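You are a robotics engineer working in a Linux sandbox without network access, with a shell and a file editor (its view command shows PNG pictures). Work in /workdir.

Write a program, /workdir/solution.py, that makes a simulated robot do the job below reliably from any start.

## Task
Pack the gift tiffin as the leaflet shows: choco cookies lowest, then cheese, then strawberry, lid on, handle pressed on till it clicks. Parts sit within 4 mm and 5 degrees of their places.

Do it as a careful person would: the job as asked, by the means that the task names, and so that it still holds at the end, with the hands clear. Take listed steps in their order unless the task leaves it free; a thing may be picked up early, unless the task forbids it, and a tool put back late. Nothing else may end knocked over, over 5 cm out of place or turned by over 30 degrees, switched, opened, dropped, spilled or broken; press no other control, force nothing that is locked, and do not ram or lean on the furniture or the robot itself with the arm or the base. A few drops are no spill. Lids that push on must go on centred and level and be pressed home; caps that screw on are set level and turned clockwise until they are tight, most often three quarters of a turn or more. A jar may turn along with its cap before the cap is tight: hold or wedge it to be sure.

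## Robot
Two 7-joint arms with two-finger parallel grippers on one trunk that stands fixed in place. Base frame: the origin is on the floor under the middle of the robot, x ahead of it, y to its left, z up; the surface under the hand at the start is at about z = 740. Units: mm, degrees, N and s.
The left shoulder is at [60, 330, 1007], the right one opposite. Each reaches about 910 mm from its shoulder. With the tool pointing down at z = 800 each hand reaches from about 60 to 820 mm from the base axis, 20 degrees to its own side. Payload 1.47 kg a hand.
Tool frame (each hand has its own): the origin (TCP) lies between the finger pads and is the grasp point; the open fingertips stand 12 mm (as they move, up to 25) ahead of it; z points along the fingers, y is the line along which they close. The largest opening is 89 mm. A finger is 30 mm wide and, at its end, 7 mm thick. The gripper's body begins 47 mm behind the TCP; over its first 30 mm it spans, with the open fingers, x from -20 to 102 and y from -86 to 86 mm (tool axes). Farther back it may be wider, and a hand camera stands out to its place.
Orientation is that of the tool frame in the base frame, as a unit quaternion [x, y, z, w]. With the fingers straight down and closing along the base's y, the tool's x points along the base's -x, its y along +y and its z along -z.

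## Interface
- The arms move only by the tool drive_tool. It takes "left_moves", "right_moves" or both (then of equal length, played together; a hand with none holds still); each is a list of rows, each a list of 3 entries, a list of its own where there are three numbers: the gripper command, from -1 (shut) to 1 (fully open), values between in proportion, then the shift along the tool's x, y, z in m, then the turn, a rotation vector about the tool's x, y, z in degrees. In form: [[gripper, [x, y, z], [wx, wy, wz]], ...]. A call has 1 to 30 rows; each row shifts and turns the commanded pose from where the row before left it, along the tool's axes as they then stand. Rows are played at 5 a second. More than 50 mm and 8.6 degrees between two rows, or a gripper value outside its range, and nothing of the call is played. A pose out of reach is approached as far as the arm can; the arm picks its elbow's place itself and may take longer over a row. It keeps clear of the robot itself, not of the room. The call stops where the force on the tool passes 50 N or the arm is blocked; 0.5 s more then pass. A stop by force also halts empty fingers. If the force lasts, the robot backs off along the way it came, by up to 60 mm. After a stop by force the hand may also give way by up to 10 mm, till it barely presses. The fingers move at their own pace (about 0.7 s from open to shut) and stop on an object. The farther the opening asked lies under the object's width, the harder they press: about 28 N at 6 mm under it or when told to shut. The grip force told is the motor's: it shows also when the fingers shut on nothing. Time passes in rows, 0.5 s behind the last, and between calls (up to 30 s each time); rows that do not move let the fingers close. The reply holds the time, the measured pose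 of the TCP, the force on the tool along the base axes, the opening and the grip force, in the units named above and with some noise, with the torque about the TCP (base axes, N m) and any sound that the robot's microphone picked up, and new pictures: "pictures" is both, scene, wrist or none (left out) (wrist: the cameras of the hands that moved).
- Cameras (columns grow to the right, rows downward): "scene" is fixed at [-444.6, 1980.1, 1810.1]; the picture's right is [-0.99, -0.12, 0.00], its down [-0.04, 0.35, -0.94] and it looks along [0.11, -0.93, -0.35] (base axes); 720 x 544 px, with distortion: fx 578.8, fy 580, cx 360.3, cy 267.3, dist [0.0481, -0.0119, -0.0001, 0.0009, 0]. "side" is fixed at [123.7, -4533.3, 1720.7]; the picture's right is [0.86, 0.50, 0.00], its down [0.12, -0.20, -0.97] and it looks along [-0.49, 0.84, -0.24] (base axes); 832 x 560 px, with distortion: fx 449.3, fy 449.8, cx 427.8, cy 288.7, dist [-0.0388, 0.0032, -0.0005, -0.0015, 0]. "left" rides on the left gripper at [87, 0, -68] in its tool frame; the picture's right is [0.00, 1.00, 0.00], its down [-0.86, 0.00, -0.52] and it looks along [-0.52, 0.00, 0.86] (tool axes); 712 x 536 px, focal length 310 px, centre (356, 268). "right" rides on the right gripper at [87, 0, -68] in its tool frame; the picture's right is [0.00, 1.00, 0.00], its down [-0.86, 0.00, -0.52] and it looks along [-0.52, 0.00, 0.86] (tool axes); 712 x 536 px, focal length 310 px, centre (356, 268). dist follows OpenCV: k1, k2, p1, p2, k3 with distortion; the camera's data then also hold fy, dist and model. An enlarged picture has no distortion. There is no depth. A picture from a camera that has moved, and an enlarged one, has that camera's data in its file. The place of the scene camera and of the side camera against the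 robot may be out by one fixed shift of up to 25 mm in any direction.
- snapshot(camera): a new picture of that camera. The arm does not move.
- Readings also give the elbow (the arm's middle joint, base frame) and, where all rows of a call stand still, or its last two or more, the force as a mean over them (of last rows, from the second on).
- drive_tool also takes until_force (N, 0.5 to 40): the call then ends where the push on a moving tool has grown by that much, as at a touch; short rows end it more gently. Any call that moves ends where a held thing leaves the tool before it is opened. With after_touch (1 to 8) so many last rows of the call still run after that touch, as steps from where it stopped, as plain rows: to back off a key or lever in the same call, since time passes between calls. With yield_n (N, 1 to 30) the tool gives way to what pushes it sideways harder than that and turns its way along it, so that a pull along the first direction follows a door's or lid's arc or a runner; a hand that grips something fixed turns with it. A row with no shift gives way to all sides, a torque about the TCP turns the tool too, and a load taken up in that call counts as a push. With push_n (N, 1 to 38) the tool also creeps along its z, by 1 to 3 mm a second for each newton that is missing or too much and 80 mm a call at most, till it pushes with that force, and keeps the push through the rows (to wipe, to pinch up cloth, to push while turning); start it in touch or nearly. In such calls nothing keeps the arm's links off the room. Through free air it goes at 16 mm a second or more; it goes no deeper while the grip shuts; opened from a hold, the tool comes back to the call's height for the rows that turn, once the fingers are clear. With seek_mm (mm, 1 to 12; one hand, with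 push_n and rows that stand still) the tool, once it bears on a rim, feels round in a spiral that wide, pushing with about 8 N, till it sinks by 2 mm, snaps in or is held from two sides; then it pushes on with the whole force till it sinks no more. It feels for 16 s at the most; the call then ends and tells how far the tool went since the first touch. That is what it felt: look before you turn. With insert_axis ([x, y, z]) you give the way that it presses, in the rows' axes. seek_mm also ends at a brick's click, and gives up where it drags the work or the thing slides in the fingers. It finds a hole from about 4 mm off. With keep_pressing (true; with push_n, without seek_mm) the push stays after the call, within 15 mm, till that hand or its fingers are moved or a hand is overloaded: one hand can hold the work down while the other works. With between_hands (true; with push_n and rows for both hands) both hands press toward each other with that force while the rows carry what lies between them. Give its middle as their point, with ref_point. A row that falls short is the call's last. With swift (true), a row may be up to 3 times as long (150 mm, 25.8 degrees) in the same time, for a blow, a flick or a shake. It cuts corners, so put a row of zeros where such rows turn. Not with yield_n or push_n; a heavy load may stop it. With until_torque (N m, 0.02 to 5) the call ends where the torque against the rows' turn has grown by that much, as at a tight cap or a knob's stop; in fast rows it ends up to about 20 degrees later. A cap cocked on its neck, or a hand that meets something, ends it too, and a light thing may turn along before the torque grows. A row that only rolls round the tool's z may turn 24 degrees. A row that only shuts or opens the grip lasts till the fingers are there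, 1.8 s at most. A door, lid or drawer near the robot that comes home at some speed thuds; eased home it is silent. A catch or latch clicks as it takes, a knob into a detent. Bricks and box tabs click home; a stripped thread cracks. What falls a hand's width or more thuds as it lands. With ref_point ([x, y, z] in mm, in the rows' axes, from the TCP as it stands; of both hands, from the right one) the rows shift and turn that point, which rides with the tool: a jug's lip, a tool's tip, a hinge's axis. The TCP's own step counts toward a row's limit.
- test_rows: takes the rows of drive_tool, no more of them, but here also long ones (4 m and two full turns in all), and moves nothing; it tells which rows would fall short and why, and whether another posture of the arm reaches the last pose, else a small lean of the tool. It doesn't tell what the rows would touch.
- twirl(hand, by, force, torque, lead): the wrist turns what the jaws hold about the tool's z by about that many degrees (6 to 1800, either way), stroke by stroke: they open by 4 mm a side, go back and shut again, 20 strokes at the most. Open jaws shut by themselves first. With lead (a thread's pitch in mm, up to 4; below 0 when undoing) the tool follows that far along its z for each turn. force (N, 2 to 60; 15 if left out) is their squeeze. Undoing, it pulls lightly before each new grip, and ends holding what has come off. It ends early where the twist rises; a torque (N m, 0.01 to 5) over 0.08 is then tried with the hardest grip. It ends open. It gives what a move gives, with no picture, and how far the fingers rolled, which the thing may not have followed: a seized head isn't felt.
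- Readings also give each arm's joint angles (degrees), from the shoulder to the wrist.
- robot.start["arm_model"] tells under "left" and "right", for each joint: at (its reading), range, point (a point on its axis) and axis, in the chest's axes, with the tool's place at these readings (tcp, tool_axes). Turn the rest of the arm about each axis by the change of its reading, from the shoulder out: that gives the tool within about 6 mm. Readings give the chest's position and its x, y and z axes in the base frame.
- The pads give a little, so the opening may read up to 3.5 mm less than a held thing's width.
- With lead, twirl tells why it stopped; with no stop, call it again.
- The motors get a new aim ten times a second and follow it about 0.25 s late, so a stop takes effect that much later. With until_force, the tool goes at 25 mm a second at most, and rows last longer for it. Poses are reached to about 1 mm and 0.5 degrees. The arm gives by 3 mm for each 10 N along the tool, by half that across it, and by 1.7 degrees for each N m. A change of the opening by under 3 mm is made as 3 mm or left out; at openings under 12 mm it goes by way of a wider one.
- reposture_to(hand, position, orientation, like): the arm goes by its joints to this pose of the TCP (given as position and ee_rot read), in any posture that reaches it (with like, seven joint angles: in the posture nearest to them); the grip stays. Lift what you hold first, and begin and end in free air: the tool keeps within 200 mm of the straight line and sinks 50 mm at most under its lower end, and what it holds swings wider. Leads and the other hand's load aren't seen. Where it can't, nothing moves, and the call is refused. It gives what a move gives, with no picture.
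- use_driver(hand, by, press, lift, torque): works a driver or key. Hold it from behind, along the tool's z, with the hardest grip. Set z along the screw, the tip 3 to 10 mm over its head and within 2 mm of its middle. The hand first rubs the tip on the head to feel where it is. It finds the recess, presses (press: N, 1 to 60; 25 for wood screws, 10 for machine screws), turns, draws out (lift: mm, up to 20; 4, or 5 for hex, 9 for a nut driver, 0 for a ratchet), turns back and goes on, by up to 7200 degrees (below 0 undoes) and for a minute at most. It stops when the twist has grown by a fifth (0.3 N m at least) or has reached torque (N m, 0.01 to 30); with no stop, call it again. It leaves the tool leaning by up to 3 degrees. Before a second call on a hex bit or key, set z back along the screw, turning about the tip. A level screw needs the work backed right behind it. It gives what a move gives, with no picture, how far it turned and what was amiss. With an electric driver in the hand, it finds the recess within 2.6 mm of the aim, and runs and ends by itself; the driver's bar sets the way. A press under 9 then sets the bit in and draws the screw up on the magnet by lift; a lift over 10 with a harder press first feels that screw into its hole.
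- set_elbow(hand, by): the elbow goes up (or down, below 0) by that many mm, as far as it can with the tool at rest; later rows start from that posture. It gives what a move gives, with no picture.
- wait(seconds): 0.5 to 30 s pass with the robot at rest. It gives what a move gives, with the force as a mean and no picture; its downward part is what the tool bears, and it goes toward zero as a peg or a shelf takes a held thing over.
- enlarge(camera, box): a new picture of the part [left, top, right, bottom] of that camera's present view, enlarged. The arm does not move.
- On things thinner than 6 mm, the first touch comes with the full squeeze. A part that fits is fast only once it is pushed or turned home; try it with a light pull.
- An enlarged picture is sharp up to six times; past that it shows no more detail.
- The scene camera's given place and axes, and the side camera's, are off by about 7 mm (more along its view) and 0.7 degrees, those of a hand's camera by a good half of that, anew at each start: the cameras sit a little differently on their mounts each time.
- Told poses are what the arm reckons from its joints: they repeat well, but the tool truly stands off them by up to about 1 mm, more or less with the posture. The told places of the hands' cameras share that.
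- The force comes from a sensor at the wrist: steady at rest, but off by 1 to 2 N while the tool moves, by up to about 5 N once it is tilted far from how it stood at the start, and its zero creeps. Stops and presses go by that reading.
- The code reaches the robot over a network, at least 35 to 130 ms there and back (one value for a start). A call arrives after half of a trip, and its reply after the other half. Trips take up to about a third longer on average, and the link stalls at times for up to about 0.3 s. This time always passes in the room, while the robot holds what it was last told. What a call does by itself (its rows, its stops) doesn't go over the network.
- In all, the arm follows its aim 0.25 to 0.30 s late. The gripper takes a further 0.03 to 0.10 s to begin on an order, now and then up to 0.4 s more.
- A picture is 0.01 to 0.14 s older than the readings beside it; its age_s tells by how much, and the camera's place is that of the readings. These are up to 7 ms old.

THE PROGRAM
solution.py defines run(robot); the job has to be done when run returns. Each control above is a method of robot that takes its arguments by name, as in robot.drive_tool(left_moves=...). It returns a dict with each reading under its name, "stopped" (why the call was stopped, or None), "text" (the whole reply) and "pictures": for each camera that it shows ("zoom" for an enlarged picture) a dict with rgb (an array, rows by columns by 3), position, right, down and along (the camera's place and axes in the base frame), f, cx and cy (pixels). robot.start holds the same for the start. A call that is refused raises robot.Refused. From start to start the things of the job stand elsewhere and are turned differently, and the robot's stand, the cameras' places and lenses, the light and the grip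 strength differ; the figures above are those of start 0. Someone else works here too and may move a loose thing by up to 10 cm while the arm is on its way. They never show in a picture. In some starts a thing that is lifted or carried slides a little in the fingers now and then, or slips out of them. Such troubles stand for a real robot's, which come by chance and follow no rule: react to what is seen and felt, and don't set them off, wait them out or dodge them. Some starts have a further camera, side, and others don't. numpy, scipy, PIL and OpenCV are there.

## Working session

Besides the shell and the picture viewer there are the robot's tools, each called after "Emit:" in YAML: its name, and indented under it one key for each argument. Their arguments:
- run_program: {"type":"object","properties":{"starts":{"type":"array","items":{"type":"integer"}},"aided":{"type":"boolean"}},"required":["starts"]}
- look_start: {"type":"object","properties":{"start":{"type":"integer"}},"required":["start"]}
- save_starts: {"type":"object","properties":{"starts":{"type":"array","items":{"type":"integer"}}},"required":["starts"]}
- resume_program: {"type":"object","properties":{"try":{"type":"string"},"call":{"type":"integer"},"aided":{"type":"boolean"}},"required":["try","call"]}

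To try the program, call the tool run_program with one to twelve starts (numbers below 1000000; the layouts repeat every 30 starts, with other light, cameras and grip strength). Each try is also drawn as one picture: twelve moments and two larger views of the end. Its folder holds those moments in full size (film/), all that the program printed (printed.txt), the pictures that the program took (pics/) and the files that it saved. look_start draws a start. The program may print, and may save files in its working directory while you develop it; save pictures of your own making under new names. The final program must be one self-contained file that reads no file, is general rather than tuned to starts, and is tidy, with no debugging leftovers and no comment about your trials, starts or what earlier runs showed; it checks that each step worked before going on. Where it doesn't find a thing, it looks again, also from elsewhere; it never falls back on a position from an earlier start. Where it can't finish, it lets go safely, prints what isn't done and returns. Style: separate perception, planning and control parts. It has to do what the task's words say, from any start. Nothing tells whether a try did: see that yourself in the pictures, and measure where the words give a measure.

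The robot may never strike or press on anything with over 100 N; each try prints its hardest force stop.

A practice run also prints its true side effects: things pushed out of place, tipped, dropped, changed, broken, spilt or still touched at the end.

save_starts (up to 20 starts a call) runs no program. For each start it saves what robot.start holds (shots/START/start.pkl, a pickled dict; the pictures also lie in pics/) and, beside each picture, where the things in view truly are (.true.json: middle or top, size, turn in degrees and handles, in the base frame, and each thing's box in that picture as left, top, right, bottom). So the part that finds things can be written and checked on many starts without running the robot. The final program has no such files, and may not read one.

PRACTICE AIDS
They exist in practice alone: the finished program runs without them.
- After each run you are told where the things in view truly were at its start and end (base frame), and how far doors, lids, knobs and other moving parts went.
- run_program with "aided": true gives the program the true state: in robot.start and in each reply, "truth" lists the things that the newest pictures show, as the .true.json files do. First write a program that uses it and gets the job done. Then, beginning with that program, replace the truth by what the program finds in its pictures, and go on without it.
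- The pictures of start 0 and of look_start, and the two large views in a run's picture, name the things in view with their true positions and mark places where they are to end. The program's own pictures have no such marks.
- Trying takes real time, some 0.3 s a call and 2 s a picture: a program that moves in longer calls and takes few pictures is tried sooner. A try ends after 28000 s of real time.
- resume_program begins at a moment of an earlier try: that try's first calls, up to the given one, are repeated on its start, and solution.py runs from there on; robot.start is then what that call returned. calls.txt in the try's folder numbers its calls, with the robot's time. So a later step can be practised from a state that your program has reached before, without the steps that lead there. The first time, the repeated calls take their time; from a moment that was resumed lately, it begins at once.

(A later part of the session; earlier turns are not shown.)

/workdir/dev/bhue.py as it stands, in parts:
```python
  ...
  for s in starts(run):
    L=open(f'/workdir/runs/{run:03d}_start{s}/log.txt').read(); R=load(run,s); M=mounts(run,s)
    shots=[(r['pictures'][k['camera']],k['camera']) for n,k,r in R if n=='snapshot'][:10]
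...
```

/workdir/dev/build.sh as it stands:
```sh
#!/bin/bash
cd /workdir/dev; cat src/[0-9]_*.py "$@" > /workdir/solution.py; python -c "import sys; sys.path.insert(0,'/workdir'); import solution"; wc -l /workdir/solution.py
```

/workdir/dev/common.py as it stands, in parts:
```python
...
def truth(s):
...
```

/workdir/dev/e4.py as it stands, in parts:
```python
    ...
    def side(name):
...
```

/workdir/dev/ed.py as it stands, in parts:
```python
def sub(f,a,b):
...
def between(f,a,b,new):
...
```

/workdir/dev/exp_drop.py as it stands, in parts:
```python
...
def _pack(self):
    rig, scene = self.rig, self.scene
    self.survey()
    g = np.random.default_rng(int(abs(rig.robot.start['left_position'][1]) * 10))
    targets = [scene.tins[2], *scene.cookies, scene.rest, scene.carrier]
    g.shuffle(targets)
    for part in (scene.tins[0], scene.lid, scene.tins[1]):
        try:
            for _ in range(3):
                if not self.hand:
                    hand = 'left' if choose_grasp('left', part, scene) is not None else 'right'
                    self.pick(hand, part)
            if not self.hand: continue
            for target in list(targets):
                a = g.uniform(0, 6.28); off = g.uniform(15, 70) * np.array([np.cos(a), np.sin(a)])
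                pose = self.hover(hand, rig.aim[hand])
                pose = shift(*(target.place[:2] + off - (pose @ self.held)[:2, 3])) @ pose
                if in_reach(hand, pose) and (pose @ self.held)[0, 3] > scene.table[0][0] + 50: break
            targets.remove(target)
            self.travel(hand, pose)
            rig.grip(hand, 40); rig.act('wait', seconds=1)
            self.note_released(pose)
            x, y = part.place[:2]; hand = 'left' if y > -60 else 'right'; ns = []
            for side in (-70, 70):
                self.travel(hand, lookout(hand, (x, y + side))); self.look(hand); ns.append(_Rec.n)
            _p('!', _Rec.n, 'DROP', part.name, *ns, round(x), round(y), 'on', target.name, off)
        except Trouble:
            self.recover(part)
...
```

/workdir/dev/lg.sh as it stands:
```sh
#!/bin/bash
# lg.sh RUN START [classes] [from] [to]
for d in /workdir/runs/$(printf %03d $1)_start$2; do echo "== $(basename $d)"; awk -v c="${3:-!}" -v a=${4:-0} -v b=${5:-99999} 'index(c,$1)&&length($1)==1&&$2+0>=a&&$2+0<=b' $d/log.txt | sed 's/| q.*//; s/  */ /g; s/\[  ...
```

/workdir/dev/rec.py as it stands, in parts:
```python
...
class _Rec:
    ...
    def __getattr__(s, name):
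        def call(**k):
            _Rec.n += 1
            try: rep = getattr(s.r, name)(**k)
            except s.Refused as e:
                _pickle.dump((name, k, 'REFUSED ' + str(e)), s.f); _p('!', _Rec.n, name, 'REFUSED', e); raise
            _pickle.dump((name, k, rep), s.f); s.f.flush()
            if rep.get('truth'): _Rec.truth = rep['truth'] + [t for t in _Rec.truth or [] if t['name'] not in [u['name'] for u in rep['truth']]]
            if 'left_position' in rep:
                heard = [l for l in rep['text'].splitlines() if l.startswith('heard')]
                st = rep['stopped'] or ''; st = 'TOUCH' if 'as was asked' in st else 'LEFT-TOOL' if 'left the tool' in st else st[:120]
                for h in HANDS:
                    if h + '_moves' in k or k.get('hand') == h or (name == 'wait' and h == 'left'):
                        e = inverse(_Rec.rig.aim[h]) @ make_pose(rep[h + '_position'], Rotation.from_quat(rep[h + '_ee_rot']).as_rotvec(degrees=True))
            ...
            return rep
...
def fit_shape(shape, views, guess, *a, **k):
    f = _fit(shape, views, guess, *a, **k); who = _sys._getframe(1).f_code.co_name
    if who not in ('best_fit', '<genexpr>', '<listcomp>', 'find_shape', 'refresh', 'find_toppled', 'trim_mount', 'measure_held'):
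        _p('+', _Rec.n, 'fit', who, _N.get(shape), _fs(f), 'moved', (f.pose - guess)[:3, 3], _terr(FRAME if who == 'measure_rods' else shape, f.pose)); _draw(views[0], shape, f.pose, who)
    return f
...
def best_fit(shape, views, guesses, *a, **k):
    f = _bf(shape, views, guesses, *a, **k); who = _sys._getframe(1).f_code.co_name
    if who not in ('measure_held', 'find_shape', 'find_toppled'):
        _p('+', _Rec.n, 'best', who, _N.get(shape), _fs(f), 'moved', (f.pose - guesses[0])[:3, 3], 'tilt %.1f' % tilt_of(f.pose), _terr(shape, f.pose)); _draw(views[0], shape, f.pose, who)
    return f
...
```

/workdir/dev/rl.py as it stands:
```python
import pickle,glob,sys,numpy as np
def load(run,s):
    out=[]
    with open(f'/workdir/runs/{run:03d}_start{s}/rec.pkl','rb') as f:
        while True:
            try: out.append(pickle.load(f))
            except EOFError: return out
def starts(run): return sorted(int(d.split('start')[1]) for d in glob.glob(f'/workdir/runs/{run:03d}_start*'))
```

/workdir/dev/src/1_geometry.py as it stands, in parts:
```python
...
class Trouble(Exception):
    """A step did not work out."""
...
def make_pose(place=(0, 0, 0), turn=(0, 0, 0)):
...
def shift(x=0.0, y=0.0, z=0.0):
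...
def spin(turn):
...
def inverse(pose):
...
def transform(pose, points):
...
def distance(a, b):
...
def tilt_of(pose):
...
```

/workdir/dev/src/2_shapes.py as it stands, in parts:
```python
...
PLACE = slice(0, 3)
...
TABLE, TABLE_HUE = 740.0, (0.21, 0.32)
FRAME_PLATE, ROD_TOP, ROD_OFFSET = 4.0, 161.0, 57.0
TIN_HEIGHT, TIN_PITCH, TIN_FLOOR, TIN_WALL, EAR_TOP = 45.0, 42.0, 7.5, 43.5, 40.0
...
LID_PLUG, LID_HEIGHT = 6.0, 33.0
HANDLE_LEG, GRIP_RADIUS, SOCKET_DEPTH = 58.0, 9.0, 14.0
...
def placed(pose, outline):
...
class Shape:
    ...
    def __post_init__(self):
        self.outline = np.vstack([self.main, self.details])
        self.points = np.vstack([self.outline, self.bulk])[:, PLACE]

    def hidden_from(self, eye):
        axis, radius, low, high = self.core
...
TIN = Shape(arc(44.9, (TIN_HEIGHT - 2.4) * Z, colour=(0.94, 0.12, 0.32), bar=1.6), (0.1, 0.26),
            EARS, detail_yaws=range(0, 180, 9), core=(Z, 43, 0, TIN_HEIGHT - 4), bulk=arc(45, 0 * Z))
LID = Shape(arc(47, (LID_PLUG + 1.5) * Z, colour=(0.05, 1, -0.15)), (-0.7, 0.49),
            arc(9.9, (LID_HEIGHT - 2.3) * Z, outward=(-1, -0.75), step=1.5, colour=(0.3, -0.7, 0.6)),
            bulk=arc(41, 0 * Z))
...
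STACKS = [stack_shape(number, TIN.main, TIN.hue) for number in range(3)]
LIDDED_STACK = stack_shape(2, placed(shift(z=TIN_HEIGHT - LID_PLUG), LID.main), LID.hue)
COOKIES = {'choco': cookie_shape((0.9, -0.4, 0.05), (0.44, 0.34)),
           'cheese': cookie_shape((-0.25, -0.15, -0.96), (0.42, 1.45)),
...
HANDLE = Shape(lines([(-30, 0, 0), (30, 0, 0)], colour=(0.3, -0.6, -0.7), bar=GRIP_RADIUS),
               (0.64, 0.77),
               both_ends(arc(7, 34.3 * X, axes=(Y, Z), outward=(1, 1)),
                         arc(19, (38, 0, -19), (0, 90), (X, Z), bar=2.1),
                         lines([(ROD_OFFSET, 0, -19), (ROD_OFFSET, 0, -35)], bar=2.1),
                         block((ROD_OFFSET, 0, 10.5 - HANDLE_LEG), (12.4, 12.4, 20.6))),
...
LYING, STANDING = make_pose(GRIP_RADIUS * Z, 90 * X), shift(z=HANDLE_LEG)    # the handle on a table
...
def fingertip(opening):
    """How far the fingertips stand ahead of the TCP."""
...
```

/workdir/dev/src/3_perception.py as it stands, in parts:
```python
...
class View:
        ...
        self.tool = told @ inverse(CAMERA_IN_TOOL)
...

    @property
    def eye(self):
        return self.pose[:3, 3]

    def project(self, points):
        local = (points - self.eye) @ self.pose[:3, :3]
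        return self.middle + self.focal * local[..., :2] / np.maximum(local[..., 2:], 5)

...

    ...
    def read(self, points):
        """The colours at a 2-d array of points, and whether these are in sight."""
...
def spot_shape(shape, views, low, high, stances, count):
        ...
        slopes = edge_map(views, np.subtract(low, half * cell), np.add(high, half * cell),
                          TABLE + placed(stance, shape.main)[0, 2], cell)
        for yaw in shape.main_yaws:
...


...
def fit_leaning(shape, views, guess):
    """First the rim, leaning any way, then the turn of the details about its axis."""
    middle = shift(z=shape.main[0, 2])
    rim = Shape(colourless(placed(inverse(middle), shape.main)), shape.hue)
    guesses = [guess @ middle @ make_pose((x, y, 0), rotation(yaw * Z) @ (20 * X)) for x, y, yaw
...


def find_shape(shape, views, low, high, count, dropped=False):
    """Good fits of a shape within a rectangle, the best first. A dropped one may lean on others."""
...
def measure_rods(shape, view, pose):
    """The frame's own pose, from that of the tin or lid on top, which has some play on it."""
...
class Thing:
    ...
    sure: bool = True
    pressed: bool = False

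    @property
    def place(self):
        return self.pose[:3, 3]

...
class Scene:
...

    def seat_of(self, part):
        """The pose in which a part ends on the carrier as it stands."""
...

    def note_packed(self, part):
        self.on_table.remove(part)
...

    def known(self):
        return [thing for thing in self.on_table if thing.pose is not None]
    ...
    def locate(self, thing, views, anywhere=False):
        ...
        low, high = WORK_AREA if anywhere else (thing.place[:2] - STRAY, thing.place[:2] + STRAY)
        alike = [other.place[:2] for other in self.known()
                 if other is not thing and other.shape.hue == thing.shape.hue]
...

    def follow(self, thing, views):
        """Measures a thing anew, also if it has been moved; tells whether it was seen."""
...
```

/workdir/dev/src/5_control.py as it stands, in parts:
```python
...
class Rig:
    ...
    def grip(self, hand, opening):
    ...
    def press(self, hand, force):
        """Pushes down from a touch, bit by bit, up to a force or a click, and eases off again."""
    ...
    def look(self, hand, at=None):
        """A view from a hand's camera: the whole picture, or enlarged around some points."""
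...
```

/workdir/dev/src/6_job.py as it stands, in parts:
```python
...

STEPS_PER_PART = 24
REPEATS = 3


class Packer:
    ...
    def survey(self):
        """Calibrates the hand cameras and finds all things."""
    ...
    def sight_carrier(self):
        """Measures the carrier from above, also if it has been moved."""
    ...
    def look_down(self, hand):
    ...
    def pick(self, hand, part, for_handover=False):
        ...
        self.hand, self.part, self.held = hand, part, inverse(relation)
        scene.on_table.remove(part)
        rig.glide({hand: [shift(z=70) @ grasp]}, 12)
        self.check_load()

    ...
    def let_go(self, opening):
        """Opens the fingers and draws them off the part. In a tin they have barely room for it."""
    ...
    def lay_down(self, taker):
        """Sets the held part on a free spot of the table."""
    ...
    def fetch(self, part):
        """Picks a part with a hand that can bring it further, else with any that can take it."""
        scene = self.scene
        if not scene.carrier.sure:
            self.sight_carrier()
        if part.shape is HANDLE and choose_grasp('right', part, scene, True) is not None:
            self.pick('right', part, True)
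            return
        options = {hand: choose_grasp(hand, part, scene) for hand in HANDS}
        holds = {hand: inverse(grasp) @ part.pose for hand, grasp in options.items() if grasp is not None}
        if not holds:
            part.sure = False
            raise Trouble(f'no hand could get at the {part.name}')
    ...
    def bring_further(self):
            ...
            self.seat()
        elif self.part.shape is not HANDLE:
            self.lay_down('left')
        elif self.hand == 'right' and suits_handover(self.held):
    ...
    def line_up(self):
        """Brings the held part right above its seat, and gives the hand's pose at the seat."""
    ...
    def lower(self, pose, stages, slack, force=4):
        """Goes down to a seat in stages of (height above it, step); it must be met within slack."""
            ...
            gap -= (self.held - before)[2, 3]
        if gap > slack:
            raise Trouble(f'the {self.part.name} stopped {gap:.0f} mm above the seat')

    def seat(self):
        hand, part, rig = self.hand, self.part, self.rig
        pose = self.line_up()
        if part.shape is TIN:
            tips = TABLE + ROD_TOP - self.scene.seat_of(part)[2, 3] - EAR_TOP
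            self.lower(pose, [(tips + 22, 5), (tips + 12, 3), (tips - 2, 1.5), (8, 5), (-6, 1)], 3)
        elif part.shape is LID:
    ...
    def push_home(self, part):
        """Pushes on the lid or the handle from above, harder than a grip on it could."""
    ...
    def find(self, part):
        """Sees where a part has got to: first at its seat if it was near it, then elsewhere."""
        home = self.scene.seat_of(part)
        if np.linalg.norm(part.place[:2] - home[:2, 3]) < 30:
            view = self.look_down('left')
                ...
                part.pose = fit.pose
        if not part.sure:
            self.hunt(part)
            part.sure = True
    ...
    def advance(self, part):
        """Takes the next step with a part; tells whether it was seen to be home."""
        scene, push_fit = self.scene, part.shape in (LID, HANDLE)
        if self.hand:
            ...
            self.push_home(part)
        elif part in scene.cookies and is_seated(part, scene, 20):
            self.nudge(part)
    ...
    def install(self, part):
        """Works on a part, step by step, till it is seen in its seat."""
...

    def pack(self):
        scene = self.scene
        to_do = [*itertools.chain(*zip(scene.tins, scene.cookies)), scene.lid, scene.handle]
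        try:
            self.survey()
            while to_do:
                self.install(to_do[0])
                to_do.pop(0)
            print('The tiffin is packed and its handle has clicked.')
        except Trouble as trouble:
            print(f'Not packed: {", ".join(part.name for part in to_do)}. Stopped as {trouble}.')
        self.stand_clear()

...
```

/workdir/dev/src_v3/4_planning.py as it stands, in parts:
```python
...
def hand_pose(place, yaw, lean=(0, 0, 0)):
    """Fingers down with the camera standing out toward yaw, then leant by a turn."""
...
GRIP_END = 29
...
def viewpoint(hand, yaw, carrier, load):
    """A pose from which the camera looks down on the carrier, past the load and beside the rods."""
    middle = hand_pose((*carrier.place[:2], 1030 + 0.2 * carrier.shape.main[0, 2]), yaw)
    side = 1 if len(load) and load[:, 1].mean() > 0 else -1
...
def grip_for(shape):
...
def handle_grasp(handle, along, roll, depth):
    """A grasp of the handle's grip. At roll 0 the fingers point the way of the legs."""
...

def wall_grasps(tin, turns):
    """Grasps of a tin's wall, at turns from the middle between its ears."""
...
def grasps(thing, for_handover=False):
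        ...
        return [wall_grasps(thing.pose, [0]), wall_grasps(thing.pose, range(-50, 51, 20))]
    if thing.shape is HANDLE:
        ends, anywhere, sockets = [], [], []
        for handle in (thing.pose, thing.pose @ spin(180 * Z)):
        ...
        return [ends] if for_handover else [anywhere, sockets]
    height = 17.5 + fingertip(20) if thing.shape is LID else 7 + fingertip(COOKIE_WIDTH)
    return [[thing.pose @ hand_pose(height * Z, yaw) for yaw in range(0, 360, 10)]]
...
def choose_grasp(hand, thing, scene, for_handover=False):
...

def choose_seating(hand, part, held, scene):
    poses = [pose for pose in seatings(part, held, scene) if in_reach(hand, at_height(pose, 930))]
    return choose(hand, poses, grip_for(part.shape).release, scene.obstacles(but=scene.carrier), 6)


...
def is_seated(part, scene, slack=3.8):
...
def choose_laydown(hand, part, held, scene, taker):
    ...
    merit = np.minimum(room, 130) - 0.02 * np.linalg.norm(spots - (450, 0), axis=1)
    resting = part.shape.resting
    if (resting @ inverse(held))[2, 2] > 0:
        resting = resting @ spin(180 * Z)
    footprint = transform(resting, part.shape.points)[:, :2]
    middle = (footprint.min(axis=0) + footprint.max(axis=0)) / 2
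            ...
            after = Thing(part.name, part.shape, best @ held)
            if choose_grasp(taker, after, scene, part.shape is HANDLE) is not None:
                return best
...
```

```bash
cd /workdir/dev; cat > e.py <<'EOF'
from ed import *
sub('2','(0.64, 0.77)','(0.66, 0.81)')
sub('2','(0.44, 0.34)','(0.43, 0.3)')
sub('3','''    pressed: bool = False

''','''    pressed: bool = False
    misses: int = 0

''')
sub('3','''    @property
    def points(self):
        return transform(self.pose, self.shape.points)
''','''    @property
    def points(self):
        return transform(self.pose, self.shape.points)

    def apart_from(self, other):
        return np.linalg.norm((self.place - other.place)[:2])
''')
between('3','    def note_packed','    def known','''    def carrier_with(self, part):
        """The carrier as it will look with a part in its seat."""
        if part.shape is TIN:
            return replace(self.carrier, shape=STACKS[self.tins_packed])
        return replace(self.carrier, shape=LIDDED_STACK if part.shape is LID else self.carrier.shape)

    def note_packed(self, part):
        self.on_table.remove(part)
        self.carrier.shape = self.carrier_with(part).shape
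        self.tins_packed += part.shape is TIN

''')
between('3','        alike = [other.place[:2]','    def follow','''        alike = [transform(other.pose, other.shape.middle) for other in self.known()
                 if other.pose is not thing.pose and other.shape.hue == thing.shape.hue]
        dropped = anywhere and thing.pose is not None
        for fit in find_shape(thing.shape, views, low, high, 2 + len(alike), dropped):
            middle = transform(fit.pose, thing.shape.middle)
            if all(np.linalg.norm(middle - other) > 35 for other in alike):
                thing.pose = fit.pose
                return True
        return False

    def locate_in_seat(self, part, view):
        """Seeks a part at its seat, after measuring the carrier, which may have shifted with it."""
        loaded = self.carrier_with(part)
        if self.follow(loaded, [view]):
            frame = measure_rods(loaded.shape, view, loaded.pose)
            if frame.main > 0.5:
                self.carrier.pose = frame.pose
        fit = best_fit(part.shape, [view], [self.seat_of(part)], (5, 5, 1, 1, 1, 5), hops=8)
        if fit.good:
            part.pose = fit.pose
        return fit.good

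''')
sub('2','''        self.points = np.vstack([self.outline, self.bulk])[:, PLACE]
''','''        self.points = np.vstack([self.outline, self.bulk])[:, PLACE]
        self.middle = self.main[:, PLACE].mean(axis=0)
''')
sub('3',"    middle = shift(z=shape.main[0, 2])\n","    middle = make_pose(shape.middle)\n")
sub('3',"TABLE + placed(stance, shape.main)[0, 2], cell)","TABLE + transform(stance, shape.middle)[2], cell)")
sub('4',"carrier.shape.main[0, 2]","carrier.shape.middle[2]")
between('4',"    if thing.shape is HANDLE:\n        ends,","    height = 17.5",'''    if for_handover:
        return [grip_grasps(thing.pose, (-GRIP_END, GRIP_END))]
    if thing.shape is HANDLE:
        return [grip_grasps(thing.pose, [0]), grip_grasps(thing.pose, range(-36, 37, 9)),
                socket_grasps(thing.pose)]
''')
sub('4','def wall_grasps','''def grip_grasps(handle, places):
    """Grasps from above, at places along the handle's grip."""
    return [handle_grasp(pose, along, np.degrees(np.arctan2(-pose[2, 1], pose[2, 2])), 5.5)
            for pose, along in itertools.product((handle, handle @ spin(180 * Z)), places)]


def socket_grasps(handle):
    """Grasps of the sockets of a handle that lies on its side."""
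    return [pose @ make_pose((ROD_OFFSET, 0, 11 - HANDLE_LEG), np.copysign(90, -pose[2, 1]) * X)
            @ hand_pose((fingertip(12) - 2) * Z, yaw)
            for pose, yaw in itertools.product((handle, handle @ spin(180 * Z)), (90, 270))]


def wall_grasps''')
sub('4',"""    return [handle_grasp(pose, along, np.degrees(np.arctan2(-pose[2, 1], pose[2, 2])), 5.5)
""","""    depth = 11 if tilt_of(handle) < 45 else 5.5
    return [handle_grasp(pose, along, np.degrees(np.arctan2(-pose[2, 1], pose[2, 2])), depth)
""")
sub('4','''def choose_seating(hand, part, held, scene):
''','''def choose_seating(hand, part, held, scene):
    if part.shape is HANDLE and hand == 'right':    # that hand has to watch from the side
        return None
''')
sub('4','''    resting = part.shape.resting
    if (resting @ inverse(held))[2, 2] > 0:
        resting = resting @ spin(180 * Z)
''','''    stances = [STANDING, LYING, LYING @ spin(180 * Z)] if part.shape is HANDLE else [np.eye(4)]
    resting = min(stances, key=lambda stance: (stance @ inverse(held))[2, 2])
''')
sub('4',"choose_grasp(taker, after, scene, part.shape is HANDLE)","choose_grasp(taker, after, scene, tilt_of(resting) > 45)")
sub('6','''STEPS_PER_PART = 24
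REPEATS = 3
''','''STEPS_PER_PART = 45
REPEATS = 6
AIM_SHIFTS = [(0, 0), (0, 0), (2.5, 0), (-2.5, 0), (0, 2.5), (0, -2.5)]    # after so many misses
''')
sub('6',"        if not scene.carrier.sure:\n            self.sight_carrier()\n        if part.shape is HANDLE and choose_grasp('right', part, scene, True) is not None:\n","        if not scene.carrier.sure and part.apart_from(scene.carrier) > 95:\n            self.sight_carrier()\n        lying = part.shape is HANDLE and tilt_of(part.pose) > 45\n        if lying and choose_grasp('right', part, scene, True) is not None:\n")
sub('6',"        elif self.part.shape is not HANDLE:\n            self.lay_down('left')","        elif self.part.shape is not HANDLE or abs(self.held[2, 1]) < 0.7:\n            self.lay_down('left')")
sub('6',"        scene.on_table.remove(part)\n        rig.glide","        scene.on_table.remove(part)\n        part.pressed = False\n        rig.glide")
sub('6','''        if gap > slack:
''','''        if gap > slack:
            self.part.misses += 1
''')
sub('6',"        pose = self.line_up()\n","        pose = shift(*AIM_SHIFTS[part.misses % len(AIM_SHIFTS)]) @ self.line_up()\n")
sub('6',"(8, 5), (-6, 1)], 3)","(8, 5), (-6, 1)], 7)")
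between('6',"        home = self.scene.seat_of(part)\n        if np.linalg","        if not part.sure:\n            self.hunt",'''        scene = self.scene
        if part.apart_from(scene.carrier) < 30:
            part.sure = (scene.locate_in_seat(part, self.look_down('left'))
                         or scene.locate_in_seat(part, self.look('left')))
''')
between('6',"        scene, push_fit = self.scene","        elif part in scene.cookies and",'''        scene = self.scene
        if self.hand:
            self.bring_further()
        elif not part.sure:
            self.find(part)
        elif part.shape in (LID, HANDLE) and not part.pressed and is_seated(part, scene, 8):
            self.push_home(part)
        elif is_seated(part, scene, 12 if part.shape is HANDLE and part.pressed else 3.8):
            scene.note_packed(part)
''')
sub('6','''        to_do = [*itertools.chain(*zip(scene.tins, scene.cookies)), scene.lid, scene.handle]
        try:
            self.survey()
            while to_do:
                self.install(to_do[0])
                to_do.pop(0)
            print('The tiffin is packed and its handle has clicked.')
        except Trouble as trouble:
            print(f'Not packed: {", ".join(part.name for part in to_do)}. Stopped as {trouble}.')
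''','''        try:
            self.survey()
            scene.tins.sort(key=scene.carrier.apart_from)    # so that none is carried over another
            for part in scene.packing_order():
                self.install(part)
                packed += 1
            print('The tiffin is packed and its handle has clicked.')
        except Trouble as trouble:
            left_over = ', '.join(part.name for part in scene.packing_order()[packed:])
            print(f'Not packed: {left_over}. Stopped as {trouble}.')
''')
sub('6','''    def pack(self):
        scene = self.scene
''','''    def pack(self):
        scene, packed = self.scene, 0
''')
sub('3','''    def seat_of(self, part):''','''    def packing_order(self):
        return [*itertools.chain(*zip(self.tins, self.cookies)), self.lid, self.handle]

    def seat_of(self, part):''')
sub('rec.py',"'find_shape', 'refresh', 'find_toppled',","'fit_level', 'refresh',")
sub('rec.py',"('measure_held', 'find_shape', 'find_toppled')","('measure_held', 'fit_level', 'fit_lying', 'fit_leaning')")
EOF
python e.py; ./build.sh rec.py; ./lg.sh 17 45 '!>+' 208 218
```

```text
1692 /workdir/solution.py
== 017_start45
+ 208 best find lid 0.95 0.98 vis 1.00 hue 0.03 moved [-0.8 -1.5 0.3] tilt 1.1 ERR [-1.6 0.3 -0.2] yaw 0.0 tilt 1.1/0
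+ 209 fit follow frame 0.91 0.61 vis 1.00 hue 0.02 moved [-0.5 -1.4 0.] ERR [-2.7 -0.6 0.5] yaw -1.4 tilt 0.0/0
+ 209 fit measure_rods None 0.91 0.91 vis 1.00 hue 0.75 moved [0.6 0.3 -0.] ERR [-2.1 -0.3 0.5] yaw -1.7 tilt 0.0/0
> 209 pick right handle
+ 212 fit follow carrying 0.73 0.79 vis 1.00 hue 0.12 moved [-0.5 0.5 0.1] ERR [-1.3 0.8 -1.5] yaw -0.3 tilt 96.6/97
+ 214 fit follow carrying 0.64 0.83 vis 0.65 hue 0.07 moved [0.5 0.3 0.9] ERR [-0.8 1. -0.3] yaw -0.4 tilt 97.4/97
+ 218 held carrying 0.92 0.90 vis 0.78 hue 0.02 slid [0.8 0. 0.8] [0. -0. -0.] ERR [-0.9 0.4 0.2] yaw -0.4 tilt 97.2/97
! 218 lay_down right
```

```bash
cd /workdir/dev; cat > e.py <<'EOF'
from ed import *
between('6',"    def seat(self):","    def touch_top",'''    def seat_lid(self, pose):
        self.lower(pose, [(22, 5), (10, 3), (-6, 1)], LID_PLUG + 2)
        with suppress(Trouble):    # lifting it again would take the tin along
            self.rig.press(self.hand, 39)
            self.part.pressed = True

    def seat_handle(self, pose):
        rig = self.rig
        rig.clicks = 0
        try:
            self.lower(pose, [(SOCKET_DEPTH + 7, 2), (SOCKET_DEPTH + 2, 2), (-6, 1)], 7, 7)
            rig.press(self.hand, 18)
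            if distance(rig.pose(self.hand), pose) > 7:
                raise Trouble('the handle missed the rods')
        except Trouble:
            if not rig.clicks:
                raise
        self.part.pressed = rig.clicks > 0

    def seat(self):
        part = self.part
        pose = shift(*AIM_SHIFTS[part.misses % len(AIM_SHIFTS)]) @ self.line_up()
        if part.shape is TIN:
            tips = TABLE + ROD_TOP - self.scene.seat_of(part)[2, 3] - EAR_TOP
            self.lower(pose, [(tips + 22, 5), (tips + 12, 3), (tips - 2, 1.5), (8, 5), (-6, 1)], 7)
        elif part.shape is LID:
            self.seat_lid(pose)
        elif part.shape is HANDLE:
            self.seat_handle(pose)
        else:
            self.lower(pose, [(34, 5), (22, 4), (8, 4), (-7, 0.8)], 5)
        self.let_go(grip_for(part.shape).release)

''')
EOF
python e.py; ./build.sh rec.py; cat > ev.py <<'EOF'
"""Judges the end state of aided runs from the last recorded truth."""
from rl import *
import re
np.set_printoptions(precision=1)
for run in map(int,sys.argv[1:]):
  for s in starts(run):
    d=f'/workdir/runs/{run:03d}_start{s}'; L=open(d+'/log.txt').read()
    tr=re.findall(r'! (\d+) TROUBLE (.*)',L); t=re.findall(r' t(\d+) ',L)[-1]
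    print(run,s,t+'s',open(d+'/printed.txt').read().replace('\n',' ').replace('The tiffin is packed and its handle has clicked.','OK'),'|',*[n+':'+('SLIP' if 'left the tool' in m else m[:45])+';' for n,m in tr],*re.findall(r'! \d+ (push_home \w+|nudge|lay_down)',L))
EOF
```

```text
1704 /workdir/solution.py
```

Emit:
run_program:
  starts: [55,60,66,65,67,68,69,70,71,72,73,74]
  aided: true

```text
start 55: the program ran to its end; ended at 634 s after 265 calls; force stops 0; side effects: none; picture: runs/019_start55/film.png
truly, at the start (base frame, mm): tiffin carrier frame middle [574.0, 253.0, 820.0], turned -180.0 degrees; enamel tin middle [462.0, 428.0, 762.0], turned 13.0 degrees; choco cookie stack middle [474.0, -69.0, 754.0], turned 160.0 degrees; enamel tin middle [627.0, 404.0, 762.0], turned 102.0 degrees; cheese cookie stack middle [396.0, 36.0, 754.0], turned -53.0 degrees; enamel tin middle [541.0, 684.0, 762.0], turned -176.0 degrees; strawberry cookie stack middle [419.0, 232.0, 754.0], turned 61.0 degrees; enamel lid middle [573.0, 87.0, 756.0], turned 162.0 degrees; carrying handle middle [703.0, -142.0, 760.0], turned -27.0 degrees; handle rest middle [685.0, -116.0, 752.0], turned -104.0 degrees
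truly, at the end (base frame, mm): 
Not packed: tin, strawberry cookies, lid, handle. Stopped as no hand could get at the tin.
cpu 184

start 60: the program ran to its end; ended at 525 s after 257 calls; force stops 0; side effects: none; picture: runs/019_start60/film.png
truly, at the start (base frame, mm): tiffin carrier frame middle [353.0, 150.0, 820.0], turned -178.0 degrees; enamel tin middle [490.0, 246.0, 762.0], turned 93.0 degrees; choco cookie stack middle [374.0, -258.0, 754.0], turned -168.0 degrees; enamel tin middle [558.0, 488.0, 762.0], turned 46.0 degrees; cheese cookie stack middle [367.0, -171.0, 754.0], turned 161.0 degrees; enamel tin middle [337.0, 336.0, 762.0], turned 41.0 degrees; strawberry cookie stack middle [561.0, -25.0, 754.0], turned -60.0 degrees; enamel lid middle [500.0, 93.0, 756.0], turned -177.0 degrees; carrying handle middle [508.0, -225.0, 756.0], turned -173.0 degrees; handle rest middle [541.0, -181.0, 752.0], turned -106.0 degrees; tiffin leaflet middle [759.0, 240.0, 873.0], turned -90.0 degrees
truly, at the end (base frame, mm): tiffin carrier frame middle [354.0, 149.0, 820.0], turned -178.0 degrees; enamel tin middle [354.0, 149.0, 767.0], turned -178.0 degrees; choco cookie stack middle [353.0, 148.0, 766.0], turned -113.0 degrees; enamel tin middle [355.0, 148.0, 851.0], turned 2.0 degrees; cheese cookie stack middle [354.0, 147.0, 808.0], turned -174.0 degrees; enamel tin middle [355.0, 148.0, 809.0], turned 2.0 degrees; strawberry cookie stack middle [353.0, 148.0, 850.0], turned -27.0 degrees; enamel lid middle [354.0, 147.0, 884.0], turned -179.0 degrees; carrying handle middle [354.0, 149.0, 921.0], turned -178.0 degrees
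The tiffin is packed and its handle has clicked.
cpu 32

start 66: the program ran to its end; ended at 516 s after 245 calls; force stops 0; side effects: none; picture: runs/019_start66/film.png
truly, at the start (base frame, mm): tiffin carrier frame middle [488.0, 104.0, 820.0], turned -93.0 degrees; enamel tin middle [339.0, 246.0, 762.0], turned -99.0 degrees; choco cookie stack middle [372.0, 107.0, 754.0], turned -172.0 degrees; enamel tin middle [607.0, 408.0, 762.0], turned -125.0 degrees; cheese cookie stack middle [345.0, -130.0, 754.0], turned -132.0 degrees; enamel tin middle [434.0, 549.0, 762.0], turned 129.0 degrees; strawberry cookie stack middle [517.0, 260.0, 754.0], turned -87.0 degrees; enamel lid middle [349.0, -9.0, 756.0], turned 8.0 degrees; carrying handle middle [464.0, -108.0, 748.0], turned 1.0 degrees; handle rest middle [570.0, -200.0, 752.0], turned -90.0 degrees
truly, at the end (base frame, mm): tiffin carrier frame middle [489.0, 103.0, 820.0], turned -94.0 degrees; enamel tin middle [490.0, 104.0, 767.0], turned -94.0 degrees; choco cookie stack middle [490.0, 103.0, 766.0], turned 132.0 degrees; enamel tin middle [490.0, 103.0, 809.0], turned 87.0 degrees; cheese cookie stack middle [489.0, 104.0, 808.0], turned 171.0 degrees; enamel tin middle [489.0, 102.0, 851.0], turned 86.0 degrees; strawberry cookie stack middle [489.0, 103.0, 850.0], turned 158.0 degrees; enamel lid middle [490.0, 101.0, 884.0], turned 46.0 degrees; carrying handle middle [489.0, 103.0, 921.0], turned 86.0 degrees
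The tiffin is packed and its handle has clicked.
cpu 32

start 65: the program ran to its end; ended at 550 s after 271 calls; force stops 0; side effects: none; picture: runs/019_start65/film.png
truly, at the start (base frame, mm): tiffin carrier frame middle [454.0, 219.0, 820.0], turned -28.0 degrees; enamel tin middle [278.0, 409.0, 762.0], turned -173.0 degrees; choco cookie stack middle [304.0, 219.0, 754.0], turned 8.0 degrees; enamel tin middle [577.0, 416.0, 762.0], turned -179.0 degrees; cheese cookie stack middle [337.0, -236.0, 754.0], turned 108.0 degrees; enamel tin middle [315.0, 573.0, 762.0], turned 64.0 degrees; strawberry cookie stack middle [256.0, 62.0, 754.0], turned 65.0 degrees; enamel lid middle [439.0, 72.0, 756.0], turned -10.0 degrees; carrying handle middle [446.0, -128.0, 759.0], turned 2.0 degrees; handle rest middle [479.0, -170.0, 752.0], turned -89.0 degrees; tiffin leaflet middle [697.0, 107.0, 873.0], turned -98.0 degrees
truly, at the end (base frame, mm): tiffin carrier frame middle [454.0, 219.0, 820.0], turned -28.0 degrees; enamel tin middle [455.0, 219.0, 809.0], turned 152.0 degrees; choco cookie stack middle [454.0, 220.0, 766.0], turned 27.0 degrees; enamel tin middle [455.0, 219.0, 767.0], turned 152.0 degrees; cheese cookie stack middle [454.0, 219.0, 808.0], turned 177.0 degrees; enamel tin middle [456.0, 219.0, 851.0], turned -28.0 degrees; strawberry cookie stack middle [454.0, 220.0, 850.0], turned 99.0 degrees; enamel lid middle [455.0, 219.0, 884.0], turned 4.0 degrees; carrying handle middle [454.0, 219.0, 921.0], turned 152.0 degrees
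The tiffin is packed and its handle has clicked.
cpu 36

start 67: the program ran to its end; ended at 514 s after 243 calls; force stops 0; side effects: none; picture: runs/019_start67/film.png
truly, at the start (base frame, mm): tiffin carrier frame middle [448.0, 10.0, 820.0], turned 91.0 degrees; enamel tin middle [352.0, 270.0, 762.0], turned 130.0 degrees; choco cookie stack middle [317.0, -85.0, 754.0], turned -118.0 degrees; enamel tin middle [539.0, 170.0, 762.0], turned -159.0 degrees; cheese cookie stack middle [403.0, -246.0, 754.0], turned -131.0 degrees; enamel tin middle [414.0, 500.0, 762.0], turned -118.0 degrees; strawberry cookie stack middle [564.0, 32.0, 754.0], turned -24.0 degrees; enamel lid middle [298.0, 96.0, 756.0], turned -134.0 degrees; carrying handle middle [537.0, -319.0, 760.0], turned -83.0 degrees; handle rest middle [532.0, -229.0, 752.0], turned -123.0 degrees; tiffin leaflet middle [766.0, 113.0, 873.0], turned -96.0 degrees
truly, at the end (base frame, mm): tiffin carrier frame middle [448.0, 9.0, 820.0], turned 90.0 degrees; enamel tin middle [448.0, 9.0, 809.0], turned 90.0 degrees; choco cookie stack middle [449.0, 10.0, 766.0], turned -120.0 degrees; enamel tin middle [449.0, 9.0, 767.0], turned 90.0 degrees; cheese cookie stack middle [448.0, 10.0, 808.0], turned -126.0 degrees; enamel tin middle [449.0, 9.0, 851.0], turned 90.0 degrees; strawberry cookie stack middle [449.0, 10.0, 850.0], turned -105.0 degrees; enamel lid middle [448.0, 8.0, 884.0], turned -125.0 degrees; carrying handle middle [448.0, 9.0, 921.0], turned 90.0 degrees
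The tiffin is packed and its handle has clicked.
cpu 33

start 68: the program ran to its end; ended at 513 s after 247 calls; force stops 0; side effects: none; picture: runs/019_start68/film.png
truly, at the start (base frame, mm): tiffin carrier frame middle [556.0, 269.0, 820.0], turned 82.0 degrees; enamel tin middle [290.0, 298.0, 762.0], turned -122.0 degrees; choco cookie stack middle [322.0, -58.0, 754.0], turned -161.0 degrees; enamel tin middle [517.0, 472.0, 762.0], turned 1.0 degrees; cheese cookie stack middle [446.0, -170.0, 754.0], turned -172.0 degrees; enamel tin middle [341.0, 573.0, 762.0], turned 97.0 degrees; strawberry cookie stack middle [245.0, 123.0, 754.0], turned 124.0 degrees; enamel lid middle [440.0, 37.0, 756.0], turned -76.0 degrees; carrying handle middle [611.0, -125.0, 756.0], turned -74.0 degrees; tiffin leaflet middle [754.0, 384.0, 873.0], turned -83.0 degrees; handle rest middle [624.0, -62.0, 752.0], turned -55.0 degrees
truly, at the end (base frame, mm): tiffin carrier frame middle [556.0, 270.0, 820.0], turned 81.0 degrees; enamel tin middle [557.0, 270.0, 809.0], turned -99.0 degrees; choco cookie stack middle [556.0, 269.0, 766.0], turned -47.0 degrees; enamel tin middle [556.0, 270.0, 767.0], turned 81.0 degrees; cheese cookie stack middle [556.0, 268.0, 808.0], turned -79.0 degrees; enamel tin middle [557.0, 270.0, 851.0], turned 81.0 degrees; enamel lid middle [557.0, 269.0, 884.0], turned -43.0 degrees; carrying handle middle [556.0, 270.0, 921.0], turned -99.0 degrees
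The tiffin is packed and its handle has clicked.
cpu 31

start 69: the program ran to its end; ended at 551 s after 265 calls; force stops 0; side effects: none; picture: runs/019_start69/film.png
truly, at the start (base frame, mm): tiffin carrier frame middle [430.0, 129.0, 820.0], turned 73.0 degrees; enamel tin middle [363.0, 353.0, 762.0], turned -176.0 degrees; choco cookie stack middle [322.0, 257.0, 754.0], turned -90.0 degrees; enamel tin middle [525.0, 336.0, 762.0], turned 81.0 degrees; cheese cookie stack middle [579.0, 90.0, 754.0], turned 82.0 degrees; enamel tin middle [436.0, 565.0, 762.0], turned 62.0 degrees; strawberry cookie stack middle [284.0, 19.0, 754.0], turned 26.0 degrees; enamel lid middle [386.0, -279.0, 756.0], turned -51.0 degrees; carrying handle middle [554.0, -256.0, 756.0], turned -166.0 degrees; handle rest middle [582.0, -186.0, 752.0], turned -105.0 degrees
truly, at the end (base frame, mm): tiffin carrier frame middle [430.0, 128.0, 820.0], turned 72.0 degrees; enamel tin middle [430.0, 127.0, 809.0], turned 72.0 degrees; choco cookie stack middle [431.0, 126.0, 766.0], turned -92.0 degrees; enamel tin middle [430.0, 127.0, 767.0], turned -108.0 degrees; cheese cookie stack middle [430.0, 128.0, 808.0], turned 109.0 degrees; enamel tin middle [430.0, 127.0, 851.0], turned -108.0 degrees; strawberry cookie stack middle [429.0, 128.0, 850.0], turned 88.0 degrees; enamel lid middle [429.0, 127.0, 884.0], turned -13.0 degrees; carrying handle middle [430.0, 128.0, 921.0], turned 72.0 degrees
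The tiffin is packed and its handle has clicked.
cpu 42

start 70: the program ran to its end; ended at 495 s after 240 calls; force stops 0; side effects: none; picture: runs/019_start70/film.png
truly, at the start (base frame, mm): tiffin carrier frame middle [335.0, 321.0, 820.0], turned -63.0 degrees; enamel tin middle [248.0, 500.0, 762.0], turned -103.0 degrees; choco cookie stack middle [238.0, -39.0, 754.0], turned -17.0 degrees; enamel tin middle [435.0, 492.0, 762.0], turned -24.0 degrees; cheese cookie stack middle [448.0, 92.0, 754.0], turned 7.0 degrees; enamel tin middle [412.0, 721.0, 762.0], turned 33.0 degrees; strawberry cookie stack middle [356.0, -66.0, 754.0], turned 80.0 degrees; enamel lid middle [326.0, 149.0, 756.0], turned 68.0 degrees; carrying handle middle [517.0, 235.0, 748.0], turned 45.0 degrees; handle rest middle [470.0, -50.0, 752.0], turned -90.0 degrees; tiffin leaflet middle [709.0, 273.0, 873.0], turned -89.0 degrees
truly, at the end (base frame, mm): tiffin carrier frame middle [335.0, 322.0, 820.0], turned -63.0 degrees; enamel tin middle [335.0, 323.0, 767.0], turned 117.0 degrees; choco cookie stack middle [336.0, 322.0, 766.0], turned 7.0 degrees; enamel tin middle [336.0, 322.0, 809.0], turned -63.0 degrees; cheese cookie stack middle [335.0, 324.0, 808.0], turned 29.0 degrees; enamel tin middle [336.0, 322.0, 851.0], turned -63.0 degrees; strawberry cookie stack middle [335.0, 322.0, 850.0], turned 81.0 degrees; enamel lid middle [335.0, 322.0, 884.0], turned 78.0 degrees; carrying handle middle [335.0, 322.0, 921.0], turned 117.0 degrees; pineapple roll pack middle [380.0, -840.0, 749.0], turned -5.0 degrees
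The tiffin is packed and its handle has clicked.
cpu 32

start 71: the program ran to its end; ended at 503 s after 240 calls; force stops 0; side effects: none; picture: runs/019_start71/film.png
truly, at the start (base frame, mm): tiffin carrier frame middle [430.0, 264.0, 820.0], turned -175.0 degrees; enamel tin middle [331.0, 471.0, 762.0], turned 4.0 degrees; choco cookie stack middle [225.0, -143.0, 754.0], turned -12.0 degrees; enamel tin middle [510.0, 454.0, 762.0], turned -77.0 degrees; cheese cookie stack middle [296.0, 159.0, 754.0], turned 8.0 degrees; enamel tin middle [350.0, 678.0, 762.0], turned 109.0 degrees; strawberry cookie stack middle [237.0, 56.0, 754.0], turned 176.0 degrees; enamel lid middle [422.0, 87.0, 756.0], turned 33.0 degrees; carrying handle middle [375.0, -94.0, 762.0], turned -41.0 degrees; handle rest middle [351.0, -127.0, 752.0], turned -68.0 degrees; tiffin leaflet middle [721.0, 212.0, 873.0], turned -79.0 degrees
truly, at the end (base frame, mm): tiffin carrier frame middle [430.0, 264.0, 820.0], turned -175.0 degrees; enamel tin middle [430.0, 264.0, 809.0], turned 5.0 degrees; choco cookie stack middle [430.0, 264.0, 766.0], turned 35.0 degrees; enamel tin middle [431.0, 264.0, 767.0], turned -175.0 degrees; cheese cookie stack middle [429.0, 263.0, 808.0], turned 17.0 degrees; enamel tin middle [431.0, 264.0, 851.0], turned 5.0 degrees; strawberry cookie stack middle [429.0, 263.0, 850.0], turned -134.0 degrees; enamel lid middle [431.0, 263.0, 884.0], turned 52.0 degrees; carrying handle middle [430.0, 264.0, 921.0], turned -175.0 degrees
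The tiffin is packed and its handle has clicked.
cpu 32

start 72: the program ran to its end; ended at 550 s after 265 calls; force stops 0; side effects: none; picture: runs/019_start72/film.png
truly, at the start (base frame, mm): tiffin carrier frame middle [488.0, 230.0, 820.0], turned 8.0 degrees; enamel tin middle [357.0, 437.0, 762.0], turned -73.0 degrees; choco cookie stack middle [353.0, 189.0, 754.0], turned 83.0 degrees; enamel tin middle [523.0, 490.0, 762.0], turned -12.0 degrees; cheese cookie stack middle [336.0, 26.0, 754.0], turned 131.0 degrees; enamel tin middle [475.0, 676.0, 762.0], turned -176.0 degrees; strawberry cookie stack middle [438.0, 4.0, 754.0], turned 4.0 degrees; enamel lid middle [528.0, 102.0, 756.0], turned -100.0 degrees; carrying handle middle [359.0, -107.0, 748.0], turned 163.0 degrees; handle rest middle [520.0, -50.0, 752.0], turned -90.0 degrees
truly, at the end (base frame, mm): tiffin carrier frame middle [488.0, 230.0, 820.0], turned 7.0 degrees; enamel tin middle [489.0, 229.0, 767.0], turned -173.0 degrees; choco cookie stack middle [489.0, 229.0, 766.0], turned 72.0 degrees; enamel tin middle [489.0, 229.0, 809.0], turned 7.0 degrees; cheese cookie stack middle [488.0, 229.0, 808.0], turned 159.0 degrees; enamel tin middle [489.0, 229.0, 851.0], turned -173.0 degrees; strawberry cookie stack middle [487.0, 229.0, 850.0], turned 2.0 degrees; enamel lid middle [489.0, 230.0, 884.0], turned -84.0 degrees; carrying handle middle [488.0, 230.0, 921.0], turned -173.0 degrees; pineapple roll pack middle [430.0, -840.0, 749.0], turned -5.0 degrees
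The tiffin is packed and its handle has clicked.
cpu 42

start 73: the program ran to its end; ended at 550 s after 262 calls; force stops 0; side effects: none; picture: runs/019_start73/film.png
truly, at the start (base frame, mm): tiffin carrier frame middle [547.0, 284.0, 820.0], turned -2.0 degrees; enamel tin middle [312.0, 407.0, 762.0], turned 173.0 degrees; choco cookie stack middle [291.0, 210.0, 754.0], turned -11.0 degrees; enamel tin middle [475.0, 565.0, 762.0], turned 170.0 degrees; cheese cookie stack middle [292.0, 57.0, 754.0], turned -128.0 degrees; enamel tin middle [337.0, 607.0, 762.0], turned 91.0 degrees; strawberry cookie stack middle [439.0, 52.0, 754.0], turned 128.0 degrees; enamel lid middle [392.0, 207.0, 756.0], turned 98.0 degrees; carrying handle middle [474.0, -105.0, 756.0], turned -57.0 degrees; handle rest middle [565.0, -99.0, 752.0], turned -102.0 degrees; tiffin leaflet middle [775.0, 266.0, 873.0], turned -100.0 degrees
truly, at the end (base frame, mm): tiffin carrier frame middle [548.0, 283.0, 820.0], turned -3.0 degrees; enamel tin middle [548.0, 284.0, 767.0], turned 177.0 degrees; choco cookie stack middle [548.0, 284.0, 766.0], turned -12.0 degrees; enamel tin middle [549.0, 283.0, 809.0], turned 177.0 degrees; cheese cookie stack middle [548.0, 283.0, 808.0], turned -118.0 degrees; enamel tin middle [549.0, 283.0, 851.0], turned -3.0 degrees; strawberry cookie stack middle [547.0, 283.0, 850.0], turned 161.0 degrees; enamel lid middle [548.0, 282.0, 884.0], turned 112.0 degrees; carrying handle middle [548.0, 283.0, 921.0], turned 177.0 degrees; pineapple roll pack middle [430.0, -840.0, 749.0], turned -5.0 degrees
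The tiffin is packed and its handle has clicked.
cpu 46

start 74: the program ran to its end; ended at 521 s after 244 calls; force stops 0; side effects: none; picture: runs/019_start74/film.png
truly, at the start (base frame, mm): tiffin carrier frame middle [397.0, 119.0, 820.0], turned 86.0 degrees; enamel tin middle [336.0, 281.0, 762.0], turned 85.0 degrees; choco cookie stack middle [292.0, 116.0, 754.0], turned 85.0 degrees; enamel tin middle [513.0, 306.0, 762.0], turned -117.0 degrees; cheese cookie stack middle [258.0, -65.0, 754.0], turned 10.0 degrees; enamel tin middle [419.0, 558.0, 762.0], turned 26.0 degrees; strawberry cookie stack middle [539.0, 62.0, 754.0], turned 11.0 degrees; enamel lid middle [420.0, -40.0, 756.0], turned 90.0 degrees; carrying handle middle [324.0, -302.0, 748.0], turned -174.0 degrees; handle rest middle [470.0, -200.0, 752.0], turned -90.0 degrees; tiffin leaflet middle [718.0, 65.0, 873.0], turned -94.0 degrees
truly, at the end (base frame, mm): tiffin carrier frame middle [398.0, 120.0, 820.0], turned 88.0 degrees; enamel tin middle [399.0, 120.0, 767.0], turned 88.0 degrees; choco cookie stack middle [399.0, 120.0, 766.0], turned 21.0 degrees; enamel tin middle [399.0, 120.0, 809.0], turned 88.0 degrees; cheese cookie stack middle [399.0, 120.0, 808.0], turned 14.0 degrees; enamel tin middle [399.0, 120.0, 851.0], turned -92.0 degrees; strawberry cookie stack middle [399.0, 120.0, 850.0], turned -2.0 degrees; enamel lid middle [399.0, 120.0, 884.0], turned 91.0 degrees; carrying handle middle [398.0, 120.0, 921.0], turned 88.0 degrees
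The tiffin is packed and its handle has clicked.
cpu 40
```

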